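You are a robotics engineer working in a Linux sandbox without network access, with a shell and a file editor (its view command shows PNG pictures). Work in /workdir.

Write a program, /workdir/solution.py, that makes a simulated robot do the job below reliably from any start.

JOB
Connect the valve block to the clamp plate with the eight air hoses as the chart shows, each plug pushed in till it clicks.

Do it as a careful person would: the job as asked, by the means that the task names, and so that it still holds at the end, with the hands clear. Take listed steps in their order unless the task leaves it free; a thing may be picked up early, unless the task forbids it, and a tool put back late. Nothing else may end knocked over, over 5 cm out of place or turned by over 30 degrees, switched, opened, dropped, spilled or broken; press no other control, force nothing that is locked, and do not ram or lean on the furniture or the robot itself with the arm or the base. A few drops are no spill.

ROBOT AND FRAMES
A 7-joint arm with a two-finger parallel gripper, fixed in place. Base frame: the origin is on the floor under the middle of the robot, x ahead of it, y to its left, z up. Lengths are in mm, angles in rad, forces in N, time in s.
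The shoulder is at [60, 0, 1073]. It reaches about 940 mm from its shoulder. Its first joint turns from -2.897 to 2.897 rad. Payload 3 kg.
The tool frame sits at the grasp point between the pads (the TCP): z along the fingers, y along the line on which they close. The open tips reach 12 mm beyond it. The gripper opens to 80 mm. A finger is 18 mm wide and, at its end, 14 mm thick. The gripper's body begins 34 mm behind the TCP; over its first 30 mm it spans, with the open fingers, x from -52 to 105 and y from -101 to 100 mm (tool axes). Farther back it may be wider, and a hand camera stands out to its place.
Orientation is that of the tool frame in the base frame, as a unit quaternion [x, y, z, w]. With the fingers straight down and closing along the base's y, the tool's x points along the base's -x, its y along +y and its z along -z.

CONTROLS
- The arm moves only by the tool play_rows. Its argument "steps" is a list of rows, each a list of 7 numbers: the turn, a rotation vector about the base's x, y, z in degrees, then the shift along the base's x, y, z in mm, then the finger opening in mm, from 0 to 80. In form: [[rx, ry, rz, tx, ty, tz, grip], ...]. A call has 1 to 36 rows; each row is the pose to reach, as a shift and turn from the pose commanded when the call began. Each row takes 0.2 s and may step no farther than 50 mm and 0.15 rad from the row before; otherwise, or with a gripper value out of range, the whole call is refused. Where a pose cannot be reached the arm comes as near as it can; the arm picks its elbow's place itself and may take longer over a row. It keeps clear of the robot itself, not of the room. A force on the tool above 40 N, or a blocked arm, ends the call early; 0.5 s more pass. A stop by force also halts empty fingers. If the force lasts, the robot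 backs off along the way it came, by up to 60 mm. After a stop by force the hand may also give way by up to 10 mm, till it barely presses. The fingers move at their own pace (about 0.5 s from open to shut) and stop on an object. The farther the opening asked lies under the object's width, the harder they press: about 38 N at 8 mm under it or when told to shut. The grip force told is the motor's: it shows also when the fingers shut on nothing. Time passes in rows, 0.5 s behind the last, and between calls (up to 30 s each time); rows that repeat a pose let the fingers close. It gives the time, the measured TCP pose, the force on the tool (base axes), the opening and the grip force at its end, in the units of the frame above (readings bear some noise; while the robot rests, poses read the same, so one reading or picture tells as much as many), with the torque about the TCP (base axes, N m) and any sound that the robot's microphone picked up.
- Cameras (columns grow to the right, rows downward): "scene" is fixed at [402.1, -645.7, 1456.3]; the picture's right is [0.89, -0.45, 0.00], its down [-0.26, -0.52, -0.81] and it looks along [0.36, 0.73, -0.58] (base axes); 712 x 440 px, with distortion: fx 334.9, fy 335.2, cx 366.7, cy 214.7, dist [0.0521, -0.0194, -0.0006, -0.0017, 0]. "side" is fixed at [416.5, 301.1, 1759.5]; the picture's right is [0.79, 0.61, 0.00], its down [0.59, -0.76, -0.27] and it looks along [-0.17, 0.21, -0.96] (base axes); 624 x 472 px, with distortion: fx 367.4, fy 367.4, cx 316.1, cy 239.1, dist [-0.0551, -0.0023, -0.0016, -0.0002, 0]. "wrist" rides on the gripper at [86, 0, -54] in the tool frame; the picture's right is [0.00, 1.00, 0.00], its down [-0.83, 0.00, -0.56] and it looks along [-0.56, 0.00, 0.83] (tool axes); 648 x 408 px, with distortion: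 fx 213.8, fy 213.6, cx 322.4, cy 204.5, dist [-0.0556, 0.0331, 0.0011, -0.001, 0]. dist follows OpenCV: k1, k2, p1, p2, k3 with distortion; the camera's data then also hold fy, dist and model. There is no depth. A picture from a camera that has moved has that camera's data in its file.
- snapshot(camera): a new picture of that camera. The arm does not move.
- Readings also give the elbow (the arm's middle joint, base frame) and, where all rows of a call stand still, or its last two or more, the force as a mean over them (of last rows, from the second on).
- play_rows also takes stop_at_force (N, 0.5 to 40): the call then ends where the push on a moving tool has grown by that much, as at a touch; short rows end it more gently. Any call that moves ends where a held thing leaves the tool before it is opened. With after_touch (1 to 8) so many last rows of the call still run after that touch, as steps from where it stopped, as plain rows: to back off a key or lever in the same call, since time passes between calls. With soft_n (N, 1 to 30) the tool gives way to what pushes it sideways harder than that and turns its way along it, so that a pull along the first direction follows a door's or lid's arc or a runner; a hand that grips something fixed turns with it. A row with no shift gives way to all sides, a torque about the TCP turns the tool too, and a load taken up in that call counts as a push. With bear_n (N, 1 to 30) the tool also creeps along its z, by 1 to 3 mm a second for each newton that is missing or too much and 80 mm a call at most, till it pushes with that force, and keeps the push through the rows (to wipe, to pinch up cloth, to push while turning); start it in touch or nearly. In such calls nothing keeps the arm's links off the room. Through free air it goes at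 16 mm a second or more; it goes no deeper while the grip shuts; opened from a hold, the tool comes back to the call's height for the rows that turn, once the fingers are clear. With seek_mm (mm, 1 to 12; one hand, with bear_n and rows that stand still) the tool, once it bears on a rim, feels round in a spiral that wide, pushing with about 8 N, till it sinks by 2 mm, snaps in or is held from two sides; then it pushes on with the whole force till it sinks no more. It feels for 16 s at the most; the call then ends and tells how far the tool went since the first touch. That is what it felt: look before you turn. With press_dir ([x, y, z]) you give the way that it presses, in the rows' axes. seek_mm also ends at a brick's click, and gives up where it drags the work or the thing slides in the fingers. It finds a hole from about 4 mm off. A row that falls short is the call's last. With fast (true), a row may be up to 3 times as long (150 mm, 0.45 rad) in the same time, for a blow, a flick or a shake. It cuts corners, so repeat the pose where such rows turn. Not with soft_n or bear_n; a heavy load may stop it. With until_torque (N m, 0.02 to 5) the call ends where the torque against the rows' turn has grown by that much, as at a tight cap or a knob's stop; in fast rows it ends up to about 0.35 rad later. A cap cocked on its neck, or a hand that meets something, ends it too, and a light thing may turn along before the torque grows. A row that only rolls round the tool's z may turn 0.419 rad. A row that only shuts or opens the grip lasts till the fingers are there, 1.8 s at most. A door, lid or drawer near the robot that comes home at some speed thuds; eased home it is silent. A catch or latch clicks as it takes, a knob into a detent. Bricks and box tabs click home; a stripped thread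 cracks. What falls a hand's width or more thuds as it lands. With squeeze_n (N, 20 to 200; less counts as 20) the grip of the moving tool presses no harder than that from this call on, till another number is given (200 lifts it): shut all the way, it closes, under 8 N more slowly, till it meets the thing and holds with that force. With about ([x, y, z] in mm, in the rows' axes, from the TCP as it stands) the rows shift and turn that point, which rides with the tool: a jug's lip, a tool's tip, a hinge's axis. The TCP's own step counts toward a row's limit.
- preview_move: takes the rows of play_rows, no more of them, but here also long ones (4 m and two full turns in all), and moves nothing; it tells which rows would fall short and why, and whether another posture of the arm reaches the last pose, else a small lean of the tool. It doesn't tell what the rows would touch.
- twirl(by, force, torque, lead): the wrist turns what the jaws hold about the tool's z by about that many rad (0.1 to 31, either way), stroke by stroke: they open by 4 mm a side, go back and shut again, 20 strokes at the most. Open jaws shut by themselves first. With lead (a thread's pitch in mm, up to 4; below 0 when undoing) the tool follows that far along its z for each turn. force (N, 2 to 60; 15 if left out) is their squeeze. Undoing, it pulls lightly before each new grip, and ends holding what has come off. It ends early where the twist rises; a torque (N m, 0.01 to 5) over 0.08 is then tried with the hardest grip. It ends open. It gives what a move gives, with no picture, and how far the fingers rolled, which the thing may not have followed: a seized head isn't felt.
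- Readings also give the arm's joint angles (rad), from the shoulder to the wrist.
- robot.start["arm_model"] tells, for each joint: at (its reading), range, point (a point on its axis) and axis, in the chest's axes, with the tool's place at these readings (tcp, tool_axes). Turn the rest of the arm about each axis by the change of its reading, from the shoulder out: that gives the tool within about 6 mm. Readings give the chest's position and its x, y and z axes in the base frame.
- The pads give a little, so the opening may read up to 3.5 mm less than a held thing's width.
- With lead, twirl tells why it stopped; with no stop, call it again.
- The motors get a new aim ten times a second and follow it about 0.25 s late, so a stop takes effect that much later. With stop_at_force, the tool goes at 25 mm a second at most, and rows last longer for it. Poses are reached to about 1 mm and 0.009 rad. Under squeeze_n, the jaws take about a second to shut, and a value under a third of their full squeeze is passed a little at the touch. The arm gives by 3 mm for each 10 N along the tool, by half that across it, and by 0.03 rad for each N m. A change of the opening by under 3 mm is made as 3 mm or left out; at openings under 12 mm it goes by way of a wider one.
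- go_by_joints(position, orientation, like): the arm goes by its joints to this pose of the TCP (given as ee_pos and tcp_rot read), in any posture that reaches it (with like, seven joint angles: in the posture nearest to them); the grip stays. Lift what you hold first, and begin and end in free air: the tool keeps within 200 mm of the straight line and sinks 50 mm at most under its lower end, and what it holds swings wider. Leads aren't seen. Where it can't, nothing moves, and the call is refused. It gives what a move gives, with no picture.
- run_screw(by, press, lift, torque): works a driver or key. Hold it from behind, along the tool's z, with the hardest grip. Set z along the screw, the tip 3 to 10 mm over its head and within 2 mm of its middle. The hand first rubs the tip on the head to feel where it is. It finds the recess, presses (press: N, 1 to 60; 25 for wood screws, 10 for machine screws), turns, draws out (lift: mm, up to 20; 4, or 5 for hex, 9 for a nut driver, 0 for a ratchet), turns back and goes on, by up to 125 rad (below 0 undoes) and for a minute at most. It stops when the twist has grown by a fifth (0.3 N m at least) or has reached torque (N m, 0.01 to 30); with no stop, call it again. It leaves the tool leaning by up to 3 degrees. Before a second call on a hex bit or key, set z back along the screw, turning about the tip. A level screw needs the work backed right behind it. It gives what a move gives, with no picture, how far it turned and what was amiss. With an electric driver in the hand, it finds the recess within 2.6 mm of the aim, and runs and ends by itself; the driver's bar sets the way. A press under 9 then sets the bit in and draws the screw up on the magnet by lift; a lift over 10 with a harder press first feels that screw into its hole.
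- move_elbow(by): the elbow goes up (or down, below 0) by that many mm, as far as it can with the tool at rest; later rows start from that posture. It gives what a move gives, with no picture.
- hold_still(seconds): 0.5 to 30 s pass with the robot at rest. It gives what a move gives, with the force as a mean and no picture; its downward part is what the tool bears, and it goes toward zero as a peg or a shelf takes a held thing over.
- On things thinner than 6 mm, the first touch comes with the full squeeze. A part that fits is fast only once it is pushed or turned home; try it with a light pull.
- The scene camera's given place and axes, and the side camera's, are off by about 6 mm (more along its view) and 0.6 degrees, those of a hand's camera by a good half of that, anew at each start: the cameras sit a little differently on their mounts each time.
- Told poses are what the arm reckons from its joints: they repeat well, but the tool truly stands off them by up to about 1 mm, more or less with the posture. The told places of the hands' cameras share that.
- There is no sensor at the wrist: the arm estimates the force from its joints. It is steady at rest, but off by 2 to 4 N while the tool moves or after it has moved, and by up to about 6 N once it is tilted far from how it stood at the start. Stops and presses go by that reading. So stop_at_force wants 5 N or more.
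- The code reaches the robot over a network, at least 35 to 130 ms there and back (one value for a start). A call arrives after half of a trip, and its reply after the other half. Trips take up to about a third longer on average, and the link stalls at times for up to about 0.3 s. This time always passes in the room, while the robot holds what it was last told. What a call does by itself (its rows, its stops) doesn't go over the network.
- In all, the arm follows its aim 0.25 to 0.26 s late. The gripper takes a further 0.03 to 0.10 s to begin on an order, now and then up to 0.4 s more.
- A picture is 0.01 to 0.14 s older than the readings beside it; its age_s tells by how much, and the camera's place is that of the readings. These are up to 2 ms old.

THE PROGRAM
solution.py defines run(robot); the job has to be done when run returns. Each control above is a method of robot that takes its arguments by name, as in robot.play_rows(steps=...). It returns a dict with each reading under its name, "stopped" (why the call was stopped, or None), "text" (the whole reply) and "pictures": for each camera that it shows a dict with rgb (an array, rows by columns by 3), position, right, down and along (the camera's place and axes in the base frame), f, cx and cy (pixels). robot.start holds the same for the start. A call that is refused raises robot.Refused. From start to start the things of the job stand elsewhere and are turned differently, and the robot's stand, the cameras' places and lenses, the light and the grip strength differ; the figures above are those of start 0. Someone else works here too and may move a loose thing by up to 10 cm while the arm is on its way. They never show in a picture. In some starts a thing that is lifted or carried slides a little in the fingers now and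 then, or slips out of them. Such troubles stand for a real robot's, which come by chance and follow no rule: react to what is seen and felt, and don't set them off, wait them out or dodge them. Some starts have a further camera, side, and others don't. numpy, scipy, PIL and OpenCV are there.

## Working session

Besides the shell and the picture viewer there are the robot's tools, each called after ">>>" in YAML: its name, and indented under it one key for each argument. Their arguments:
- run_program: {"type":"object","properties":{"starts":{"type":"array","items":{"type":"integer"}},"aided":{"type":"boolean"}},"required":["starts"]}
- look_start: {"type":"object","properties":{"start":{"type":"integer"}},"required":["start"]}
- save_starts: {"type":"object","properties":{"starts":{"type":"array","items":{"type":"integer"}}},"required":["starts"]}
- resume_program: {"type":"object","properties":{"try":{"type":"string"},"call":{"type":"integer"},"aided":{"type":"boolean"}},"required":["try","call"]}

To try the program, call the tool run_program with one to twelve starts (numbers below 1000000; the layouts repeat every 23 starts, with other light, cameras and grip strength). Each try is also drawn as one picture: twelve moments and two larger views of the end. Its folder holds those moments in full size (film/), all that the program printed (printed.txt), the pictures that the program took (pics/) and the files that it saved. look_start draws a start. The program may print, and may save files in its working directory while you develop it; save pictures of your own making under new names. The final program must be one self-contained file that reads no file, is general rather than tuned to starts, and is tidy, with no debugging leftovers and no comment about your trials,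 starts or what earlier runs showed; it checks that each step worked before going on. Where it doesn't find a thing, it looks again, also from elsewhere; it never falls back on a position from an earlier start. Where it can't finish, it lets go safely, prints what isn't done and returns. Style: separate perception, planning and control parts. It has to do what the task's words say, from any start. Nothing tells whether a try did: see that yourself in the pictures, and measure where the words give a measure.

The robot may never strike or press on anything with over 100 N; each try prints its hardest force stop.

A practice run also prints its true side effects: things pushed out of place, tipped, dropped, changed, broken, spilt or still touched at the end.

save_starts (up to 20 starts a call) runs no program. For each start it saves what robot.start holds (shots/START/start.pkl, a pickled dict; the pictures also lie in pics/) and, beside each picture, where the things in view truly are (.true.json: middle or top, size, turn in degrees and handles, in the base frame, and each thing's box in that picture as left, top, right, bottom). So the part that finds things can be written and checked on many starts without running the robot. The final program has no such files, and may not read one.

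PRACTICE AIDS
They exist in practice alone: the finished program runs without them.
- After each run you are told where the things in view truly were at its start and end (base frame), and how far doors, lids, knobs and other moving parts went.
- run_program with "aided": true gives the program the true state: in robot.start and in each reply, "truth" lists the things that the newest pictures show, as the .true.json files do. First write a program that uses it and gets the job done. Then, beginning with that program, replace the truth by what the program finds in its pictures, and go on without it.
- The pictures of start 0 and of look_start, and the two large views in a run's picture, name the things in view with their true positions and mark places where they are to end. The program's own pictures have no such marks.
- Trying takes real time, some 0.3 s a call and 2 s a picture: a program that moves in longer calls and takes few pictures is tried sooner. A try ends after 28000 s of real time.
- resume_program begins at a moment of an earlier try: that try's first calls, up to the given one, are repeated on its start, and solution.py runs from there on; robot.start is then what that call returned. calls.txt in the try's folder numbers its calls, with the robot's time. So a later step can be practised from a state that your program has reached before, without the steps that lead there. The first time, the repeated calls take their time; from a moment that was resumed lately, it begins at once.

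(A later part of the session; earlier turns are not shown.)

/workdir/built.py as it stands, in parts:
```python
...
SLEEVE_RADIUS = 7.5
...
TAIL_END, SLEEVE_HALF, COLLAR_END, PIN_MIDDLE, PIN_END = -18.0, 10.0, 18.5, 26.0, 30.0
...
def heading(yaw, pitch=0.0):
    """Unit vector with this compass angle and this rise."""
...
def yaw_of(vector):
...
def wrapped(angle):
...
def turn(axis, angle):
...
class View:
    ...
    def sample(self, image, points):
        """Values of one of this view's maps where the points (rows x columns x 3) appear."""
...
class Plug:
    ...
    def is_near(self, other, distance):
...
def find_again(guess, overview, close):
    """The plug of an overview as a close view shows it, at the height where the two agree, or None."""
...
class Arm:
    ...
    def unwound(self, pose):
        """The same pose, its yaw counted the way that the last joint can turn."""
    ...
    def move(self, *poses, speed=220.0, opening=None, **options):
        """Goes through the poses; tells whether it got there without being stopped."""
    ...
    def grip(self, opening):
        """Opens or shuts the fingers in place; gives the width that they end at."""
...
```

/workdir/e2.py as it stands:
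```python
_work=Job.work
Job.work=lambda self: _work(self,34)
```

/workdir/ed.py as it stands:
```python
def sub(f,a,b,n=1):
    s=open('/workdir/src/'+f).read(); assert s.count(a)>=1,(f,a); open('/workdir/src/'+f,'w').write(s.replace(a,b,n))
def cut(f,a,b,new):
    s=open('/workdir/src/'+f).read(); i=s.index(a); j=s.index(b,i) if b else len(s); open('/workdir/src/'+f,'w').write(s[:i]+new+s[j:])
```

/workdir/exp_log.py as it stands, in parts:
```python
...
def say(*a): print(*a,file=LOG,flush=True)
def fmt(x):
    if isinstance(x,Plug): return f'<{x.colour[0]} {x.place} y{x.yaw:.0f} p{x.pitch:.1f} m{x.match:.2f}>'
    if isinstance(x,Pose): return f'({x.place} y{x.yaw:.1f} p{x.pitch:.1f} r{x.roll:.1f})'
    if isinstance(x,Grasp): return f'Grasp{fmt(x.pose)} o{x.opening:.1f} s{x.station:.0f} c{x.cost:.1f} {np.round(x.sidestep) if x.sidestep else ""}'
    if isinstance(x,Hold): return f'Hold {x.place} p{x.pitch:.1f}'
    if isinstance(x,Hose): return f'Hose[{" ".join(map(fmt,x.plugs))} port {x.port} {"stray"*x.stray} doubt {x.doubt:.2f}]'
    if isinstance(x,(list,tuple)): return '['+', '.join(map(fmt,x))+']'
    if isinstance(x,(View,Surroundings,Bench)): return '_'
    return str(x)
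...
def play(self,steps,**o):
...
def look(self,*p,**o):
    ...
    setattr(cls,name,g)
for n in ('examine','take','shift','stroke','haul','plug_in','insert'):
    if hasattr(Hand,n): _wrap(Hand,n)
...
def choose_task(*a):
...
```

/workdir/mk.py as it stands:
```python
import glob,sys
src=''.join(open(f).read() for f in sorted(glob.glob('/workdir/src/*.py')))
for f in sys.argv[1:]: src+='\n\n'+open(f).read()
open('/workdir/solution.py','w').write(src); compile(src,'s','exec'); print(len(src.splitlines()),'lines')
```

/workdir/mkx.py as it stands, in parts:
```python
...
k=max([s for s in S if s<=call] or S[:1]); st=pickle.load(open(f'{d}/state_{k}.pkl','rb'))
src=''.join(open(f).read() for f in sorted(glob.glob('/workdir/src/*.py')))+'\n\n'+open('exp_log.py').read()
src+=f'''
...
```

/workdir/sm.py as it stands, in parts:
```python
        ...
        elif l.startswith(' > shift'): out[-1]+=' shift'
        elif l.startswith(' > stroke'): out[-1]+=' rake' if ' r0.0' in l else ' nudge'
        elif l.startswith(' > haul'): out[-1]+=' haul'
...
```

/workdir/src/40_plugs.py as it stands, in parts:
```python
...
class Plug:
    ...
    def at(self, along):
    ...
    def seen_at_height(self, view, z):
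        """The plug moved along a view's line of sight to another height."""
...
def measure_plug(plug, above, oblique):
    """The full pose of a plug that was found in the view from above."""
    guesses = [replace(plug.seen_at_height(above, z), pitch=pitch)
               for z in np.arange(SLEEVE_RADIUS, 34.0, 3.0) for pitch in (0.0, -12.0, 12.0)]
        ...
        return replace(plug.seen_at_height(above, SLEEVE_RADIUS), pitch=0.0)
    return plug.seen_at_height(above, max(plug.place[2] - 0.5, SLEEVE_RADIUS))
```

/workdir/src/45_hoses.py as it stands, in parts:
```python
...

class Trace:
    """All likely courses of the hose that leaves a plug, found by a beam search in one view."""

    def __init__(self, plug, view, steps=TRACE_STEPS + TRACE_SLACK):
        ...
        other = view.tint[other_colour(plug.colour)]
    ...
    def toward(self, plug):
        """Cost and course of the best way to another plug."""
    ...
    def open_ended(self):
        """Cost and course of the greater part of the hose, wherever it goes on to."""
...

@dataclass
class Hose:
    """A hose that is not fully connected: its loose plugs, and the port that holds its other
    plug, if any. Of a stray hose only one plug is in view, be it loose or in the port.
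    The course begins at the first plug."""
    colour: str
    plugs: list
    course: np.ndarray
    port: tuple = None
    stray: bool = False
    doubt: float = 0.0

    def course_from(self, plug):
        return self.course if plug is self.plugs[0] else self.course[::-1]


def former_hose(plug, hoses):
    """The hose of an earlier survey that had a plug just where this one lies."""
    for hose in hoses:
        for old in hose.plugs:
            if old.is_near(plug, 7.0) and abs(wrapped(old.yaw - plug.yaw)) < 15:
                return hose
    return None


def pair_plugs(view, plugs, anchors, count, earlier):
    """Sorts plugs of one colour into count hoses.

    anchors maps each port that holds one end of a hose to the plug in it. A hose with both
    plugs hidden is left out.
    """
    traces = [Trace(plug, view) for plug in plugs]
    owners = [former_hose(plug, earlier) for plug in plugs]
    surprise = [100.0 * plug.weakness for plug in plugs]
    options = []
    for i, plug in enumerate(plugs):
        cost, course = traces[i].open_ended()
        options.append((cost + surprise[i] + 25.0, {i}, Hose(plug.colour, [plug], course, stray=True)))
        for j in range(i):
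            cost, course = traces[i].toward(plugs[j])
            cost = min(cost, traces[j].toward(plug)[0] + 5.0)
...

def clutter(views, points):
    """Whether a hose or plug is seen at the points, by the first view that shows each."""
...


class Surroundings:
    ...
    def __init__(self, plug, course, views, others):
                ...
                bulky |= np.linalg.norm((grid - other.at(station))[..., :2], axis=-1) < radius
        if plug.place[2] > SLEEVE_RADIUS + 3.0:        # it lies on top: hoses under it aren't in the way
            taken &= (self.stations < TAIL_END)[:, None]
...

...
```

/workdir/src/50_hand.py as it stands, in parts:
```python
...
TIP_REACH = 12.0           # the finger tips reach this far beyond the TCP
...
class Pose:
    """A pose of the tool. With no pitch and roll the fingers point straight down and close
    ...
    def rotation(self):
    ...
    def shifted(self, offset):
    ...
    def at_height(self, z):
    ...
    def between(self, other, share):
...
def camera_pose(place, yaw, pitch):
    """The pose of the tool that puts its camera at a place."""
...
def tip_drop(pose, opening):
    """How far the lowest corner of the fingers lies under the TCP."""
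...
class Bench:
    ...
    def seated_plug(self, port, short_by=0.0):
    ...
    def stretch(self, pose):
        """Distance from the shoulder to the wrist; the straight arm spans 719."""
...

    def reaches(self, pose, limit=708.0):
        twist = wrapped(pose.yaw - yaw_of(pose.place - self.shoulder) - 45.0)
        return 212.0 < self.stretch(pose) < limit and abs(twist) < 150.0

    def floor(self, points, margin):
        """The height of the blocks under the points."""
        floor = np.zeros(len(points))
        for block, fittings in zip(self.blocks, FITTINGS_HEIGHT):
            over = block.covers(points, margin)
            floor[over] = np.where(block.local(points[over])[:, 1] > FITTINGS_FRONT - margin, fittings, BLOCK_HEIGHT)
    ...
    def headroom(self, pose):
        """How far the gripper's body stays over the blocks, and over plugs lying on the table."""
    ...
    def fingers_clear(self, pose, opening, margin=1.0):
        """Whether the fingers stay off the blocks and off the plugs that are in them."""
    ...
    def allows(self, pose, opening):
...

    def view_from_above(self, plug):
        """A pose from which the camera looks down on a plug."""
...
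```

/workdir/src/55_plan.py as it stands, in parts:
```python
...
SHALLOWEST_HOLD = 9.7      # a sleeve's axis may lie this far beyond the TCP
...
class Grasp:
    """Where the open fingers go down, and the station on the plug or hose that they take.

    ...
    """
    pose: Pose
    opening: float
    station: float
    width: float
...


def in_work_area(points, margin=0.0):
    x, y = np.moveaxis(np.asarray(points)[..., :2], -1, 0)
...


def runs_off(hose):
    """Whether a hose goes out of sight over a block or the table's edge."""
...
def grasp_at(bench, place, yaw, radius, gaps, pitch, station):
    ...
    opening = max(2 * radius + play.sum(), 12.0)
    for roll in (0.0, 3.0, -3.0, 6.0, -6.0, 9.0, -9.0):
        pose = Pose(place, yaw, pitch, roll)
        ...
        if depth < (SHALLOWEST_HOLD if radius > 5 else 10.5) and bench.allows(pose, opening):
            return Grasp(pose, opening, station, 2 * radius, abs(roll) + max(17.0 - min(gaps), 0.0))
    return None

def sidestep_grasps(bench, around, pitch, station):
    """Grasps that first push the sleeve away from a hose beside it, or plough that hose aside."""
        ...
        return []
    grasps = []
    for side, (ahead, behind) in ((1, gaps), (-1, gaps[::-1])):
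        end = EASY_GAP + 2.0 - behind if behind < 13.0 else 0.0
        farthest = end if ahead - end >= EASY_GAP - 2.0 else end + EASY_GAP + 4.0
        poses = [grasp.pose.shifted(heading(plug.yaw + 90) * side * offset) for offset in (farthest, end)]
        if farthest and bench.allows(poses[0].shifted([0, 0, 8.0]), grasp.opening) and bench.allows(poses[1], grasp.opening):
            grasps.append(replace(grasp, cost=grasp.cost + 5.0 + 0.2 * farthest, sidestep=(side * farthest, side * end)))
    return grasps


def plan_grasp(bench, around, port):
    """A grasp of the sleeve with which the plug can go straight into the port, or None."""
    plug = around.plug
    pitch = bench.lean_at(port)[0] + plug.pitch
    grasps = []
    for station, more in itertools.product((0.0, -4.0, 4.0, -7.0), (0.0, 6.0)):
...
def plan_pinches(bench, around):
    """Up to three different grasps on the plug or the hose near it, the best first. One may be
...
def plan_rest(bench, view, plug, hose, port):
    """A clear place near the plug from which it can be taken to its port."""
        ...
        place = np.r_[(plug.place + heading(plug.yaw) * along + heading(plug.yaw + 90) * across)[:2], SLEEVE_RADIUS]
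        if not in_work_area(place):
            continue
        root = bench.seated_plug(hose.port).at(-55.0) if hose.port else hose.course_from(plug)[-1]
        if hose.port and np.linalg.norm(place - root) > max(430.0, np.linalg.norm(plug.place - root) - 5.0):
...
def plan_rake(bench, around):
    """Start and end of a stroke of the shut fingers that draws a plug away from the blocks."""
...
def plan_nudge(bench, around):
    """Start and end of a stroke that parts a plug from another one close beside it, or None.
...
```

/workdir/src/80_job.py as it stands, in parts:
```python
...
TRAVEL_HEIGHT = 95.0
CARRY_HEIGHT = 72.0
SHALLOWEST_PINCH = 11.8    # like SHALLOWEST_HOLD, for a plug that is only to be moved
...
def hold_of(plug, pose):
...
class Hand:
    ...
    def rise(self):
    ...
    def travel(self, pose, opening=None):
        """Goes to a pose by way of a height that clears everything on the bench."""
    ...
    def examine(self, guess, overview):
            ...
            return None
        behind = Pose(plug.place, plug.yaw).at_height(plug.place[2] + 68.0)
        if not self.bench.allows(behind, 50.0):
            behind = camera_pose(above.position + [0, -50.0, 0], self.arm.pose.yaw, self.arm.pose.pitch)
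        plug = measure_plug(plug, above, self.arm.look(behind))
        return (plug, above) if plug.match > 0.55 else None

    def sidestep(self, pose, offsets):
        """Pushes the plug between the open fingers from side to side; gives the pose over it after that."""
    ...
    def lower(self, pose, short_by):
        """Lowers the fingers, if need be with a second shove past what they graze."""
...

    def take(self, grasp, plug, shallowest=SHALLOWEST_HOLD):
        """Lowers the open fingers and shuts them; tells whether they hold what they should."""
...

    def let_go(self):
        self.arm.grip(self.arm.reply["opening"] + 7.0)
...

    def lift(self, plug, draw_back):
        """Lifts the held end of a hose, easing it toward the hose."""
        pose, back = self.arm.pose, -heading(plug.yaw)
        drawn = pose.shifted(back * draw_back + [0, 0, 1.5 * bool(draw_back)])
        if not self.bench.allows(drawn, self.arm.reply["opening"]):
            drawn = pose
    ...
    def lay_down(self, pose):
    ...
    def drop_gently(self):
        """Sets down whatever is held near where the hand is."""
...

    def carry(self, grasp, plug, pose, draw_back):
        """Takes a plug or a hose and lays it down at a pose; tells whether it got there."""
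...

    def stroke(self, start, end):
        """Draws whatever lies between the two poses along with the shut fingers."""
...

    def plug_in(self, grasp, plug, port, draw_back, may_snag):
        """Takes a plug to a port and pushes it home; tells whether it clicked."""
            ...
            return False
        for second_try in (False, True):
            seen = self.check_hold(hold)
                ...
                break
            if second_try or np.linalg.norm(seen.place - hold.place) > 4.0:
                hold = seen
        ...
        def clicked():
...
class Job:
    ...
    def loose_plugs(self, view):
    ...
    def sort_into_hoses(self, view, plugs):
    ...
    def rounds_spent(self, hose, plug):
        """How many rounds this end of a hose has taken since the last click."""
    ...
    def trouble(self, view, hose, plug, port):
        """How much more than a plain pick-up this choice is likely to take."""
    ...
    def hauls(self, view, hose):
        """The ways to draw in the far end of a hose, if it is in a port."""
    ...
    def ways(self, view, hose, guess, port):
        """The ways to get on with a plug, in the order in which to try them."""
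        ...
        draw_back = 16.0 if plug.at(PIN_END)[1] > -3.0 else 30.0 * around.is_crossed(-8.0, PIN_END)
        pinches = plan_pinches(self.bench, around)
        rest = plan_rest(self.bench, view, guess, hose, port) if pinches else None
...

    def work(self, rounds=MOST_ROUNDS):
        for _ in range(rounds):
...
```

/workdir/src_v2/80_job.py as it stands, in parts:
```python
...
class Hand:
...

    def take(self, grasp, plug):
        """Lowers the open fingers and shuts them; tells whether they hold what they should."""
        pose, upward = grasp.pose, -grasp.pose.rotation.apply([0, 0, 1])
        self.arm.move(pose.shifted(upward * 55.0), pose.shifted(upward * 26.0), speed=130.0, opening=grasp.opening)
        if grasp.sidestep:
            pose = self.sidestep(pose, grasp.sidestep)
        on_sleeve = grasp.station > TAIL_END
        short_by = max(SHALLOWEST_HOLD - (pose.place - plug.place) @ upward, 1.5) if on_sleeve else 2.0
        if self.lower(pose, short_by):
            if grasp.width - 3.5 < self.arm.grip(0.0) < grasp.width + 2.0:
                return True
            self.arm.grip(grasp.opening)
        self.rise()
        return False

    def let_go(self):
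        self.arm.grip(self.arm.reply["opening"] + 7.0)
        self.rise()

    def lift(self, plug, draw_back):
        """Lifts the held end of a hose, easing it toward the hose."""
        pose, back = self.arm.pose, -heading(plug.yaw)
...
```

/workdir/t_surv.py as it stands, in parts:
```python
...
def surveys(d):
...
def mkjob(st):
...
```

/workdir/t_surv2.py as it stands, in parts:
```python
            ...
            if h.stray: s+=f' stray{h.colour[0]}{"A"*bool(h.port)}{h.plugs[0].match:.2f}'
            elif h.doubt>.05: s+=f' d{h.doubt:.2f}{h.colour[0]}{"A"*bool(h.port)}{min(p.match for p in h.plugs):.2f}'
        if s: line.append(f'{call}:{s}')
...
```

```bash
cd /workdir && cat > miss.py <<'E'
import sys,re
for d in sys.argv[1:]:
    L=open(d+'/log.txt').read().splitlines(); 
    for i,l in enumerate(L):
        if l.startswith('  < take False'):
            j=max(k for k in range(i) if L[k].startswith('  > take'))
            pic=[re.search(r'pic (\d+)',x)[1] for x in L[:j] if re.match(r'\s+#\d+ pic',x)][-2]
            if 'reach' in L[i-1]+L[i-2]: continue
            g=re.sub(r' +',' ',L[j]).replace('[ ','[')
            z=re.search(r'Grasp\(\[\S+ \S+ (\S+?) ?\]',g)[1]
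            s=f"{d[-2:]} p{pic} z{z} "+re.search(r' (o\d.*?), <(\w)',g)[0]+' |'
            for x in L[j+2:i-1]:
                x=re.sub(r' +',' ',x).replace('[ ','[')
                m=re.search(r'\(\[\S+ \S+ (\S+?) ?\].*F \[(\S+) (\S+) (\S+?) ?\] o (\S+)',x)
                s+=f" z{m[1]}F{np_h:.0f},{m[4][:-1]}" if (np_h:=(float(m[2])**2+float(m[3])**2)**.5)>-1 else ''
                if 'stop_at' not in x: s+=f' o{m[5]}'
            print(s)
E
python3 miss.py runs/020_start{48,51,53,63,64,49}
```

```text
48 p22 z14.  o19.2 s4 c8.5 , <b | z25.5F3,2 z25.4F3,2
48 p41 z14.6  o17.4 s-4 c7.9 [-10. -10.], <b | z23.2F2,-0 z23.F1,1 z18.6F4,8 z18.5F5,8
48 p44 z13.1  o17.4 s0 c10.0 [20. 0.], <y | z22.5F1,4 z22.3F2,2 z22.1F1,5
51 p18 z13.9  o17.4 s0 c13.0 [-20. -0.], <y | z22.8F2,0 z24.6F4,4 z24.5F1,3
51 p32 z13.9  o15.2 s-128 c8.0 , <y | z16.F1,6 z16.F1,5 z16.2F3,5 o0.0 z16.7F3,-0 o14.8
53 p18 z13.9  o17.4 s0 c15.6 [-33. -13.], <y | z21.9F1,2 z22.1F1,-0 z17.9F1,2 z17.4F1,8 z17.4F1,8
53 p21 z13.9  o17.4 s0 c13.0 [-20. -0.], <y | z22.4F0,0 z22.F1,0 z18.3F1,2 z17.7F1,9 z17.7F1,8
63 p31 z13.  o17.4 s0 c12.3 [32. 12.], <y | z21.6F0,1 z21.3F1,-0 z17.6F2,3 z17.5F1,4
64 p32 z16.3  o17.4 s0 c16.0 [20. 0.], <y | z34.8F2,3 z33.3F2,6 z32.8F5,6 z33.2F4,3
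64 p37 z14.3  o17.4 s0 c15.6 [-33. -13.], <b | z22.1F2,-0 z22.7F1,2 z17.7F5,8 z17.7F4,8
64 p40 z13.9  o17.4 s0 c13.0 [-20. -0.], <y | z22.1F2,2 z21.2F2,1 z18.2F1,1 z17.9F2,8
64 p66 z13.9  o17.4 s-8 c14.0 , <y | z33.7F1,5 z33.4F0,5
64 p77 z13.  o17.4 s0 c12.3 [32. 12.], <y | z21.F1,1 z21.2F1,2 z17.4F0,3 z17.4F2,2
49 p47 z16.5  o17.4 s0 c18.1 [16. 16.], <y | z32.2F2,2 z28.6F8,4 z26.3F7,7 z24.2F7,8
49 p74 z13.9  o15.2 s-140 c7.5 , <y | z17.4F1,0 z16.9F1,-2 z16.6F1,5 z16.9F1,6 o0.0 z17.7F1,1 o15.0
49 p96 z13.9  o15.2 s-80 c8.5 , <y | z22.4F1,3 z21.7F2,-0 z20.3F1,4
```

```bash
cd /workdir && python3 - <<'E'
from ed import *
# ---- pairing
cut('45_hoses.py','@dataclass\nclass Hose:','def clutter(','''@dataclass
class Hose:
    """A hose that is not fully connected: its loose plugs, and the port that holds its other
    plug, if any. Of a stray hose only one plug is in view, be it loose or in the port.
    The course begins at the first plug. Any other reading of the picture costs margin more."""
    colour: str
    plugs: list
    course: np.ndarray
    port: tuple = None
    stray: bool = False
    margin: float = 0.0

    @property
    def doubt(self):
        return float(np.exp(-self.margin / 3.0))

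    def course_from(self, plug):
        return self.course if plug is self.plugs[0] else self.course[::-1]


def former_hose(plug, hoses):
    """The hose of an earlier survey that had a plug just where this one lies."""
    for hose in hoses:
        for old in hose.plugs:
            if old.is_near(plug, 7.0) and abs(wrapped(old.yaw - plug.yaw)) < 15:
                return hose
    return None


def hose_options(view, plugs, anchors, earlier):
    """Each hose that there may be: what it costs to believe in it, its ends, and the hose."""
    traces = [Trace(plug, view) for plug in plugs]
    surprise = [100.0 * plug.weakness for plug in plugs]
    owners = [former_hose(plug, earlier) for plug in plugs]
    bonds = [min(0.7 * owner.margin, 25.0) if owner else 0.0 for owner in owners]
    for i, plug in enumerate(plugs):
        cost, course = traces[i].open_ended()
        yield cost + surprise[i] + HIDDEN_PLUG, {i}, Hose(plug.colour, [plug], course, stray=True)
        for j in range(i):
            cost, course = traces[i].toward(plugs[j])
            cost = min(cost, traces[j].toward(plug)[0] + 5.0) + min(bonds[i], bonds[j]) * (owners[i] is not owners[j])
            yield cost + surprise[i] + surprise[j], {i, j}, Hose(plug.colour, [plug, plugs[j]], course)
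    for port, seated in anchors.items():
        trace = Trace(seated, view)
        cost, course = trace.open_ended()
        yield min(cost, 25.0) + HIDDEN_PLUG, {port}, Hose(seated.colour, [seated], course, port, stray=True)
        for i, plug in enumerate(plugs):
            cost, course = trace.toward(plug)
            course = course[::-1] if cost < 50.0 else traces[i].open_ended()[1]
            torn = bonds[i] if owners[i] and owners[i].port != port else 0.0
            yield min(cost, 50.0) + surprise[i] + torn, {i, port}, Hose(plug.colour, [plug], course, port)


def pair_plugs(view, plugs, anchors, count, earlier):
    """Sorts plugs of one colour into count hoses.

    anchors maps each port that holds one end of a hose to the plug in it. A hose with both
    plugs hidden is left out.
    """
    options = [option for option in hose_options(view, plugs, anchors, earlier) if option[0] < HIDDEN_HOSE]

    def choices(start, used, loose):
        yield []
        for k in range(start, len(options)):
            _, ends, hose = options[k]
            if not ends & used and (hose.port or loose):
                for rest in choices(k + 1, used | ends, loose - (hose.port is None)):
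                    yield [options[k]] + rest

    def total(choice):
        return sum(cost - HIDDEN_HOSE for cost, _, _ in choice)

    ranked = sorted(choices(0, set(), count - len(anchors)), key=total)
    for _, ends, hose in ranked[0]:
        rival = next(choice for choice in ranked if all(ends != other for _, other, _ in choice))
        hose.margin = total(rival) - total(ranked[0])
    return [hose for _, _, hose in ranked[0]]


''')
sub('45_hoses.py','''

class Trace:''','''# Costs are counted in steps of a course on which no hose is seen.
HIDDEN_PLUG, HIDDEN_HOSE = 48.0, 93.0


class Trace:''')
E
python3 -c "import dev"; sed -i 's/elif h.doubt>.05:/elif h.doubt>(.02 if h.port else .1):/' t_surv2.py; (python3 t_surv2.py runs/020_start{49,48,53,56} runs/019_start42 & python3 t_surv2.py runs/020_start{64,51,58,63} runs/019_start28; wait)
```

```text
runs/020_start49 5.7s 25: strayy0.90 ; 57: strayyA0.00 ; 71: strayy0.92 d0.46yA0.70 ; 96: strayy0.87 ; 123: missing ; 150: strayy0.59 ; 164: strayy0.51 ; 180: strayy0.59 ; 198: missing ; 217: strayy0.59 ; 244: strayy0.58 ; 270: strayy0.57 ; 287: missing ; 298: strayy0.56 ; 325: strayy0.54 ; 354: missing ; 370: missing ; 381: missing ; 409: missing ; 436: missing ; 462: missing ; 489: strayy0.55 ; 505: strayy0.51 ; 531: strayy0.53 ; 558: strayy0.54 ; 569: missing ; 575: strayy0.52 ; 583: missing ; 589: missing ; 596: strayy0.52
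runs/020_start64 6.7s 188: straybA0.00 ; 228: d0.28y0.58 strayyA0.00 ; 239: d0.16y0.61 strayyA0.00 ; 253: d0.51y0.78 strayyA0.00 ; 283: d0.72y0.77 strayyA0.00 ; 300: d0.66y0.75 strayyA0.00
runs/020_start48 5.9s 
runs/020_start51 5.8s 
runs/020_start53 5.8s 
runs/020_start58 5.8s 115: strayb0.93 ; 142: strayb0.94
runs/020_start56 6.4s 171: strayyA0.00
Still running in the background as job /tmp/bash_jobs.1000/352cea8aee7c (pid 5225).
```

```bash
cd /workdir && cat /tmp/bash_jobs.1000/352cea8aee7c/stdout | tail -3; python3 - <<'E'
from ed import *
sub('45_hoses.py','''        yield cost + surprise[i] + HIDDEN_PLUG, {i}, Hose(plug.colour, [plug], course, stray=True)
''','''        hidden = HIDDEN_PLUG - 15.0 * bool(owners[i] and owners[i].stray)
        yield cost + surprise[i] + hidden, {i}, Hose(plug.colour, [plug], course, stray=True)
''')
sub('45_hoses.py','''        yield min(cost, 25.0) + HIDDEN_PLUG, {port}, Hose''','''        hidden = HIDDEN_PLUG - 10.0 * any(hose.stray and hose.port == port for hose in earlier)
        yield min(cost, 25.0) + hidden, {port}, Hose''')
# ---- partly covered plugs
sub('40_plugs.py','''    return plug.seen_at_height(above, max(plug.place[2] - 0.5, SLEEVE_RADIUS))''','''    plug = plug.seen_at_height(above, max(plug.place[2] - 0.5, SLEEVE_RADIUS))
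    return plug if plug.match > 0.74 else replace(plug, pitch=0.0)      # partly covered plugs only seem tilted


def hose_offset(view, colour, place, yaw):
    """How far to the left of a place the middle of the nearest hose is seen."""
    offsets = np.arange(-16.0, 16.1, 0.5)
    grid = place + np.arange(-8.0, 8.1, 2.0)[:, None, None] * heading(yaw) + offsets[:, None] * heading(yaw + 90)
    profile = view.sample(view.tint[colour], grid).mean(axis=0)
    fit = ndimage.gaussian_filter1d(profile, 4.0)
    best = (fit - 0.003 * offsets ** 2).argmax()
    return float(offsets[best]) if fit[best] > 0.4 else 0.0''')
sub('45_hoses.py','''        if plug.place[2] > SLEEVE_RADIUS + 3.0:        # it lies on top: hoses under it aren't in the way''','''        if plug.place[2] > SLEEVE_RADIUS + 3.0 and plug.match > 0.74:      # hoses under it aren't in the way''')
sub('80_job.py','''            if second_try or np.linalg.norm(seen.place - hold.place) > 4.0:''','''            if second_try or np.linalg.norm(seen.place - hold.place) > 4.0 or abs(seen.pitch - hold.pitch) > 7.0:''')
# ---- near the body
sub('50_hand.py','''    def reaches(self, pose, limit=708.0):
        twist = wrapped(pose.yaw - yaw_of(pose.place - self.shoulder) - 45.0)
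        return 212.0 < self.stretch(pose) < limit and abs(twist) < 150.0
''','''    def reaches(self, pose, limit=708.0):
        twist = wrapped(pose.yaw - yaw_of(pose.place - self.shoulder) - 45.0)
        return 180.0 < self.stretch(pose) < limit and abs(twist) < 150.0

    def cramp(self, pose):
        """By how much the wrist is nearer to the robot's body than it can freely move."""
        flange = pose.place + pose.rotation.apply([0, 0, -207.0]) - self.shoulder
        return max(295.0 - float(np.linalg.norm(flange[:2])), 0.0)
''')
cut('50_hand.py','    def view_from_above(',None,'''    def suits_looking(self, pose):
        return self.reaches(pose, 700.0) and not self.cramp(pose) and self.fingers_clear(pose, 50.0, 15.0)

    def view_from_above(self, plug):
        """A pose from which the camera looks down on a plug."""
        poses = [camera_pose(np.r_[plug.at(-back)[:2], height], plug.yaw + swing, pitch)
                 for swing in (0, 45, -45, 90, -90, 180) for height in (170.0, 195.0)
                 for pitch, back in ((-15, 25.0), (-5, 35.0), (5, 55.0))]
        return next(filter(self.suits_looking, poses), poses[3])

    def second_view(self, plug, first):
        """A pose from which the camera sees a plug from behind, or else from beside the first pose."""
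        behind = Pose(plug.place, plug.yaw).at_height(plug.place[2] + 68.0)
        if self.allows(behind, 50.0) and not self.cramp(behind):
            return behind
        poses = [first.shifted(heading(yaw) * 50.0) for yaw in (-90, 0, 180, 90)]
        return next(filter(self.suits_looking, poses), poses[0])
''')
sub('80_job.py','''        behind = Pose(plug.place, plug.yaw).at_height(plug.place[2] + 68.0)
        if not self.bench.allows(behind, 50.0):
            behind = camera_pose(above.position + [0, -50.0, 0], self.arm.pose.yaw, self.arm.pose.pitch)
        plug = measure_plug(plug, above, self.arm.look(behind))
''','''        plug = measure_plug(plug, above, self.arm.look(self.bench.second_view(plug, self.arm.pose)))
''')
cut('55_plan.py','    for roll in (0.0, 3.0','def sidestep_grasps','''    grasps = []
    for roll in (0.0, 3.0, -3.0, 6.0, -6.0, 9.0, -9.0):
        pose = Pose(place, yaw, pitch, roll)
        upward = -pose.rotation.apply([0, 0, 1])
        depth = max((tip_drop(pose, opening) + 0.8 - place[2]) / upward[2], TIP_REACH - radius + 1.0)
        pose = pose.shifted(upward * depth + heading(yaw + 90) * (play[0] - play[1]) / 2)
        if depth < (SHALLOWEST_HOLD if radius > 5 else 10.5) and bench.allows(pose, opening):
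            cost = abs(roll) + max(17.0 - min(gaps), 0.0) + 0.5 * bench.cramp(pose)
            grasps.append(Grasp(pose, opening, station, 2 * radius, cost))
            if not bench.cramp(pose):
                break
    return min(grasps, key=lambda grasp: grasp.cost, default=None)


''')
sub('55_plan.py','''        if not in_work_area(place):
            continue
''','''        if not in_work_area(place) or bench.cramp(Pose(place, 0.0)):
            continue
''')
# ---- hand
cut('80_job.py','    def take(','    def let_go(','''    def take(self, grasp, plug):
        """Lowers the open fingers and shuts them; tells whether they hold what they should."""
        pose, upward = grasp.pose, -grasp.pose.rotation.apply([0, 0, 1])
        if not self.arm.move(pose.shifted(upward * 55.0), pose.shifted(upward * 26.0), speed=130.0, opening=grasp.opening):
            self.rise()
            return False
        if grasp.station < TAIL_END:
            offset = hose_offset(self.arm.look(), plug.colour, grasp.target, pose.yaw)
            pose, short_by = pose.shifted(heading(pose.yaw + 90) * offset), 5.5
            self.arm.move(pose.shifted(upward * 22.0))
        else:
            pose = self.sidestep(pose, grasp.sidestep) if grasp.sidestep else pose
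            short_by = max(SHALLOWEST_PINCH - (pose.place - plug.place) @ upward, 1.5)
        if self.lower(pose, short_by):
            if grasp.width - 3.5 < self.arm.grip(0.0) < grasp.width + 2.0:
                return True
            self.arm.grip(grasp.opening)
        self.rise()
        return False

''')
sub('55_plan.py','''    pose: Pose
    opening: float
''','''    target: np.ndarray
    pose: Pose
    opening: float
''')
sub('55_plan.py','Grasp(pose, opening, station','Grasp(place, pose, opening, station')
cut('80_job.py','    def carry(','    def stroke(','''    def carry(self, pickup, pose):
        """Lays what is held down at a pose; tells whether it got there."""
        opening = self.arm.reply["opening"] + 7.0
        pose = pose.at_height(tip_drop(pose, opening) + 1.0)
        while self.bench.headroom(pose) < 2.5 or not self.bench.fingers_clear(pose, opening):
            pose = pose.shifted([0, -3.0, 0.0])
        arrived = self.arm.move(*self.lift(pickup), pose.at_height(60.0), speed=25.0, stop_at_force=15.0)
        if arrived:
            self.lay_down(pose)
        else:
            self.drop_gently()
        return arrived

    def put_aside(self, grasp, pickup):
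        """Brings a plug that is held, or whose hose is held, to its resting place."""
        swing = wrapped(pickup.rest.yaw - pickup.plug.yaw)
        place = pickup.rest.place + turn("z", swing).apply(grasp.pose.place - pickup.plug.place)
        return self.carry(pickup, replace(grasp.pose, place=place, yaw=grasp.pose.yaw + swing))

    def shift(self, grasp, pickup):
        return self.take(grasp, pickup.plug) and self.put_aside(grasp, pickup)

    def haul(self, grasp, seated, pose):
        """Swings a hose from a port round; whether that has freed its end remains to be seen."""
        self.travel(grasp.pose.at_height(TRAVEL_HEIGHT), opening=grasp.opening)
        if self.take(grasp, seated):
            self.carry(Pickup(seated), pose)

''')
sub('80_job.py','''    def lift(self, plug, draw_back):
        """Lifts the held end of a hose, easing it toward the hose."""
        pose, back = self.arm.pose, -heading(plug.yaw)
        drawn = pose.shifted(back * draw_back + [0, 0, 1.5 * bool(draw_back)])
''','''    def lift(self, pickup):
        """The poses that lift the held end of a hose, easing it toward the hose."""
        pose, back = self.arm.pose, -heading(pickup.plug.yaw)
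        drawn = pose.shifted(back * pickup.draw_back + [0, 0, 1.5 * bool(pickup.draw_back)])
''')
cut('80_job.py','    def plug_in(','        for second_try','''    def plug_in(self, grasp, pickup, port):
        """Takes a plug to a port and pushes it home; tells whether it clicked."""
        plug = pickup.plug
        if not self.take(grasp, plug):
            return False
        hold = hold_of(plug.shifted(np.r_[(self.arm.pose.place - grasp.pose.place)[:2], 0.0])
                       if grasp.sidestep else plug, self.arm.pose)
        if hold.place[2] > SHALLOWEST_HOLD and pickup.rest:
            self.put_aside(grasp, pickup)
            return False
        ahead = self.bench.seated_plug(port, short_by=40.0)
        over = hold.pose(ahead).at_height(CARRY_HEIGHT)
        lifted = self.lift(pickup)
        halfway = self.arm.unwound(lifted[-1]).between(self.arm.unwound(over), 0.5).at_height(CARRY_HEIGHT)
        care = dict(speed=25.0, stop_at_force=15.0) if pickup.may_snag else dict(speed=110.0)
        if not self.arm.move(*lifted, halfway, over, **care):
            self.drop_gently()
            return False
''')
sub('55_plan.py','''def in_work_area(''','''@dataclass
class Pickup:
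    """A plug to be lifted, how far to draw it out from under something first, and a clear place for it."""
    plug: Plug
    draw_back: float = 0.0
    rest: Plug = None
    may_snag: bool = False


def in_work_area(''')
cut('80_job.py','        pinches = plan_pinches(','    def work(','''        pickup = Pickup(plug, draw_back, plan_rest(self.bench, view, guess, hose, port), runs_off(hose))
        shifts = [partial(self.hand.shift, pinch, pickup) for pinch in plan_pinches(self.bench, around) if pickup.rest]
        if hose.port and hose.doubt > 0.03 and shifts and not self.rounds_spent(hose, guess):
            return shifts          # once it lies elsewhere, it shows better whose plug this is
        grasp, nudge = plan_grasp(self.bench, around, port), plan_nudge(self.bench, around)
        rake = plan_rake(self.bench, around) if plug.place[1] > -60.0 else None
        return ([partial(self.connect, grasp, pickup, hose, port)] * 2 * bool(grasp)
                + [partial(self.hand.stroke, *stroke) for stroke in [rake] if stroke] + shifts[:1]
                + [partial(self.hand.stroke, *stroke) for stroke in [nudge] if stroke] + shifts[1:]
                + self.hauls(view, hose)[:1])

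    def connect(self, grasp, pickup, hose, port):
        if not self.hand.plug_in(grasp, pickup, port):
            return False
        self.seated.add(port)
        hose.port = hose.port or port
        return True

''')
s=open('exp_log.py').read()
s=s.replace("    if isinstance(x,Hold):","    if isinstance(x,Pickup): return f'{fmt(x.plug)} db{x.draw_back} rest {x.rest.place if x.rest else None}'\n    if isinstance(x,Hold):")
s=s.replace("'shift','stroke'","'shift','put_aside','stroke'")
s=s.replace("_fh=Arm","_ho=hose_offset\ndef hose_offset(*a):\n    r=_ho(*a); say('NOTE off',r); return r\n_fh=Arm")
open('exp_log.py','w').write(s)
s=open('sm.py').read()
s=s.replace("        elif l.startswith(' > stroke')","        elif l.startswith(' > put_aside'): out[-1]+=' aside'*('shift' not in out[-1])\n        elif l.startswith(' > stroke')")
open('sm.py','w').write(s)
E
sed -n '/    def step/,/    def work/p' src/80_job.py
```

```text
runs/020_start58 5.8s 115: strayb0.93 ; 142: strayb0.94
runs/020_start56 6.4s 171: strayyA0.00
runs/020_start63 6.1s 
    def step(self):
        """Does the next thing: plugs in one end of a hose, or lays it where it can be taken."""
        view = self.survey()
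        task = choose_task(self.bench, self.links, self.hoses, lambda *choice: self.trouble(view, *choice))
        if task is None:
            self.in_vain += [(None, np.zeros(3))] * 10
            return
        hose, plug, port = task
        ways = self.ways(view, hose, plug, port)
        turn_of = sum(np.linalg.norm((place - plug.place)[:2]) < 15.0 for place in self.setbacks)
        if not (ways and ways[turn_of % len(ways)]()):
            self.setbacks.append(plug.place)
        if port in self.seated:
            self.in_vain.clear()
            self.phantoms.clear()
        else:
            self.in_vain += [(hose.port, plug.place)] * (1 if ways else 2)

    def hauls(self, view, hose):
        """The ways to draw in the far end of a hose, if it is in a port."""
        if not hose.port:
            return []
        seated = self.bench.seated_plug(hose.port)
        around = self.surroundings(seated, None, Trace(seated, view).open_ended()[1], [view])
        return [partial(self.hand.haul, pinch, seated, pose) for pinch, pose in plan_hauls(self.bench, around)]

    def ways(self, view, hose, guess, port):
        """The ways to get on with a plug, in the order in which to try them."""
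        if hose.stray and hose.port:
            return self.hauls(view, hose)
        seen = self.hand.examine(guess, view)
        if seen is None:
            self.phantoms.append(guess)
            return self.hauls(view, hose) if self.rounds_spent(hose, guess) > 2 else []
        plug, above = seen
        near = Trace(plug, above, steps=14).course(14, 0)
        around = self.surroundings(plug, guess, np.vstack([near, hose.course_from(guess)[15:]]), [above, view])
        draw_back = 16.0 if plug.at(PIN_END)[1] > -3.0 else 30.0 * around.is_crossed(-8.0, PIN_END)
        pickup = Pickup(plug, draw_back, plan_rest(self.bench, view, guess, hose, port), runs_off(hose))
        shifts = [partial(self.hand.shift, pinch, pickup) for pinch in plan_pinches(self.bench, around) if pickup.rest]
        if hose.port and hose.doubt > 0.03 and shifts and not self.rounds_spent(hose, guess):
            return shifts          # once it lies elsewhere, it shows better whose plug this is
        grasp, nudge = plan_grasp(self.bench, around, port), plan_nudge(self.bench, around)
        rake = plan_rake(self.bench, around) if plug.place[1] > -60.0 else None
        return ([partial(self.connect, grasp, pickup, hose, port)] * 2 * bool(grasp)
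                + [partial(self.hand.stroke, *stroke) for stroke in [rake] if stroke] + shifts[:1]
                + [partial(self.hand.stroke, *stroke) for stroke in [nudge] if stroke] + shifts[1:]
                + self.hauls(view, hose)[:1])

    def connect(self, grasp, pickup, hose, port):
        if not self.hand.plug_in(grasp, pickup, port):
            return False
        self.seated.add(port)
        hose.port = hose.port or port
        return True

    def work(self, rounds=MOST_ROUNDS):
```

```bash
cd /workdir && sed -i 's/34/45/' e2.py && python3 mk.py exp_log.py e2.py && cat > t_ways.py <<'E'
from t_surv import *
# dry run of the planning code on a recorded round
d='runs/020_start64'; V,S=surveys(d)
for call,k,st in S[1:7]:
    J=mkjob(st); v=V(k); J.hoses=J.sort_into_hoses(v,J.loose_plugs(v))
    hose,plug,port=choose_task(J.bench,J.links,J.hoses,lambda *c:J.trouble(v,*c))
    def ex(g,o):
        p=find_again(g,o,V(k+1)); 
        if p is None: return None
        J.bench.second_view(p,J.bench.view_from_above(g))
        return measure_plug(p,V(k+1),V(k+2)),V(k+1)
    J.hand.examine=ex; t=time.time()
    print(call,[w.func.__name__ for w in J.ways(v,hose,plug,port)],round(time.time()-t,1),hose_offset(v,hose.colour,hose.course[30]+[0,2,0],0))
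E
python3 t_ways.py; cat /tmp/bash_jobs.1000/352cea8aee7c/stdout | tail -2
```

```text
1902 lines
30 ['shift', 'stroke'] 0.9 -1.5
44 ['connect', 'connect', 'shift'] 1.0 -2.0
69 ['stroke', 'haul'] 1.5 -2.0
79 ['stroke', 'haul'] 1.8 -2.5
89 ['stroke', 'haul'] 1.4 -2.0
111 ['connect', 'connect', 'shift', 'haul'] 2.5 -3.0
runs/020_start56 6.4s 171: strayyA0.00
runs/020_start63 6.1s 
```

```bash
cd /workdir && ps aux | grep t_surv | head -3; cat /tmp/bash_jobs.1000/352cea8aee7c/stdout | tail -2; cat /tmp/bash_jobs.1000/352cea8aee7c/stderr | tail
```

```text
agent     5301  0.0  0.0   4320  2676 ?        S    14:33   0:00 grep t_surv
runs/020_start63 6.1s 
runs/019_start42 7.0s 132: d0.15b0.76 d0.28y0.78 d0.28y0.72
```

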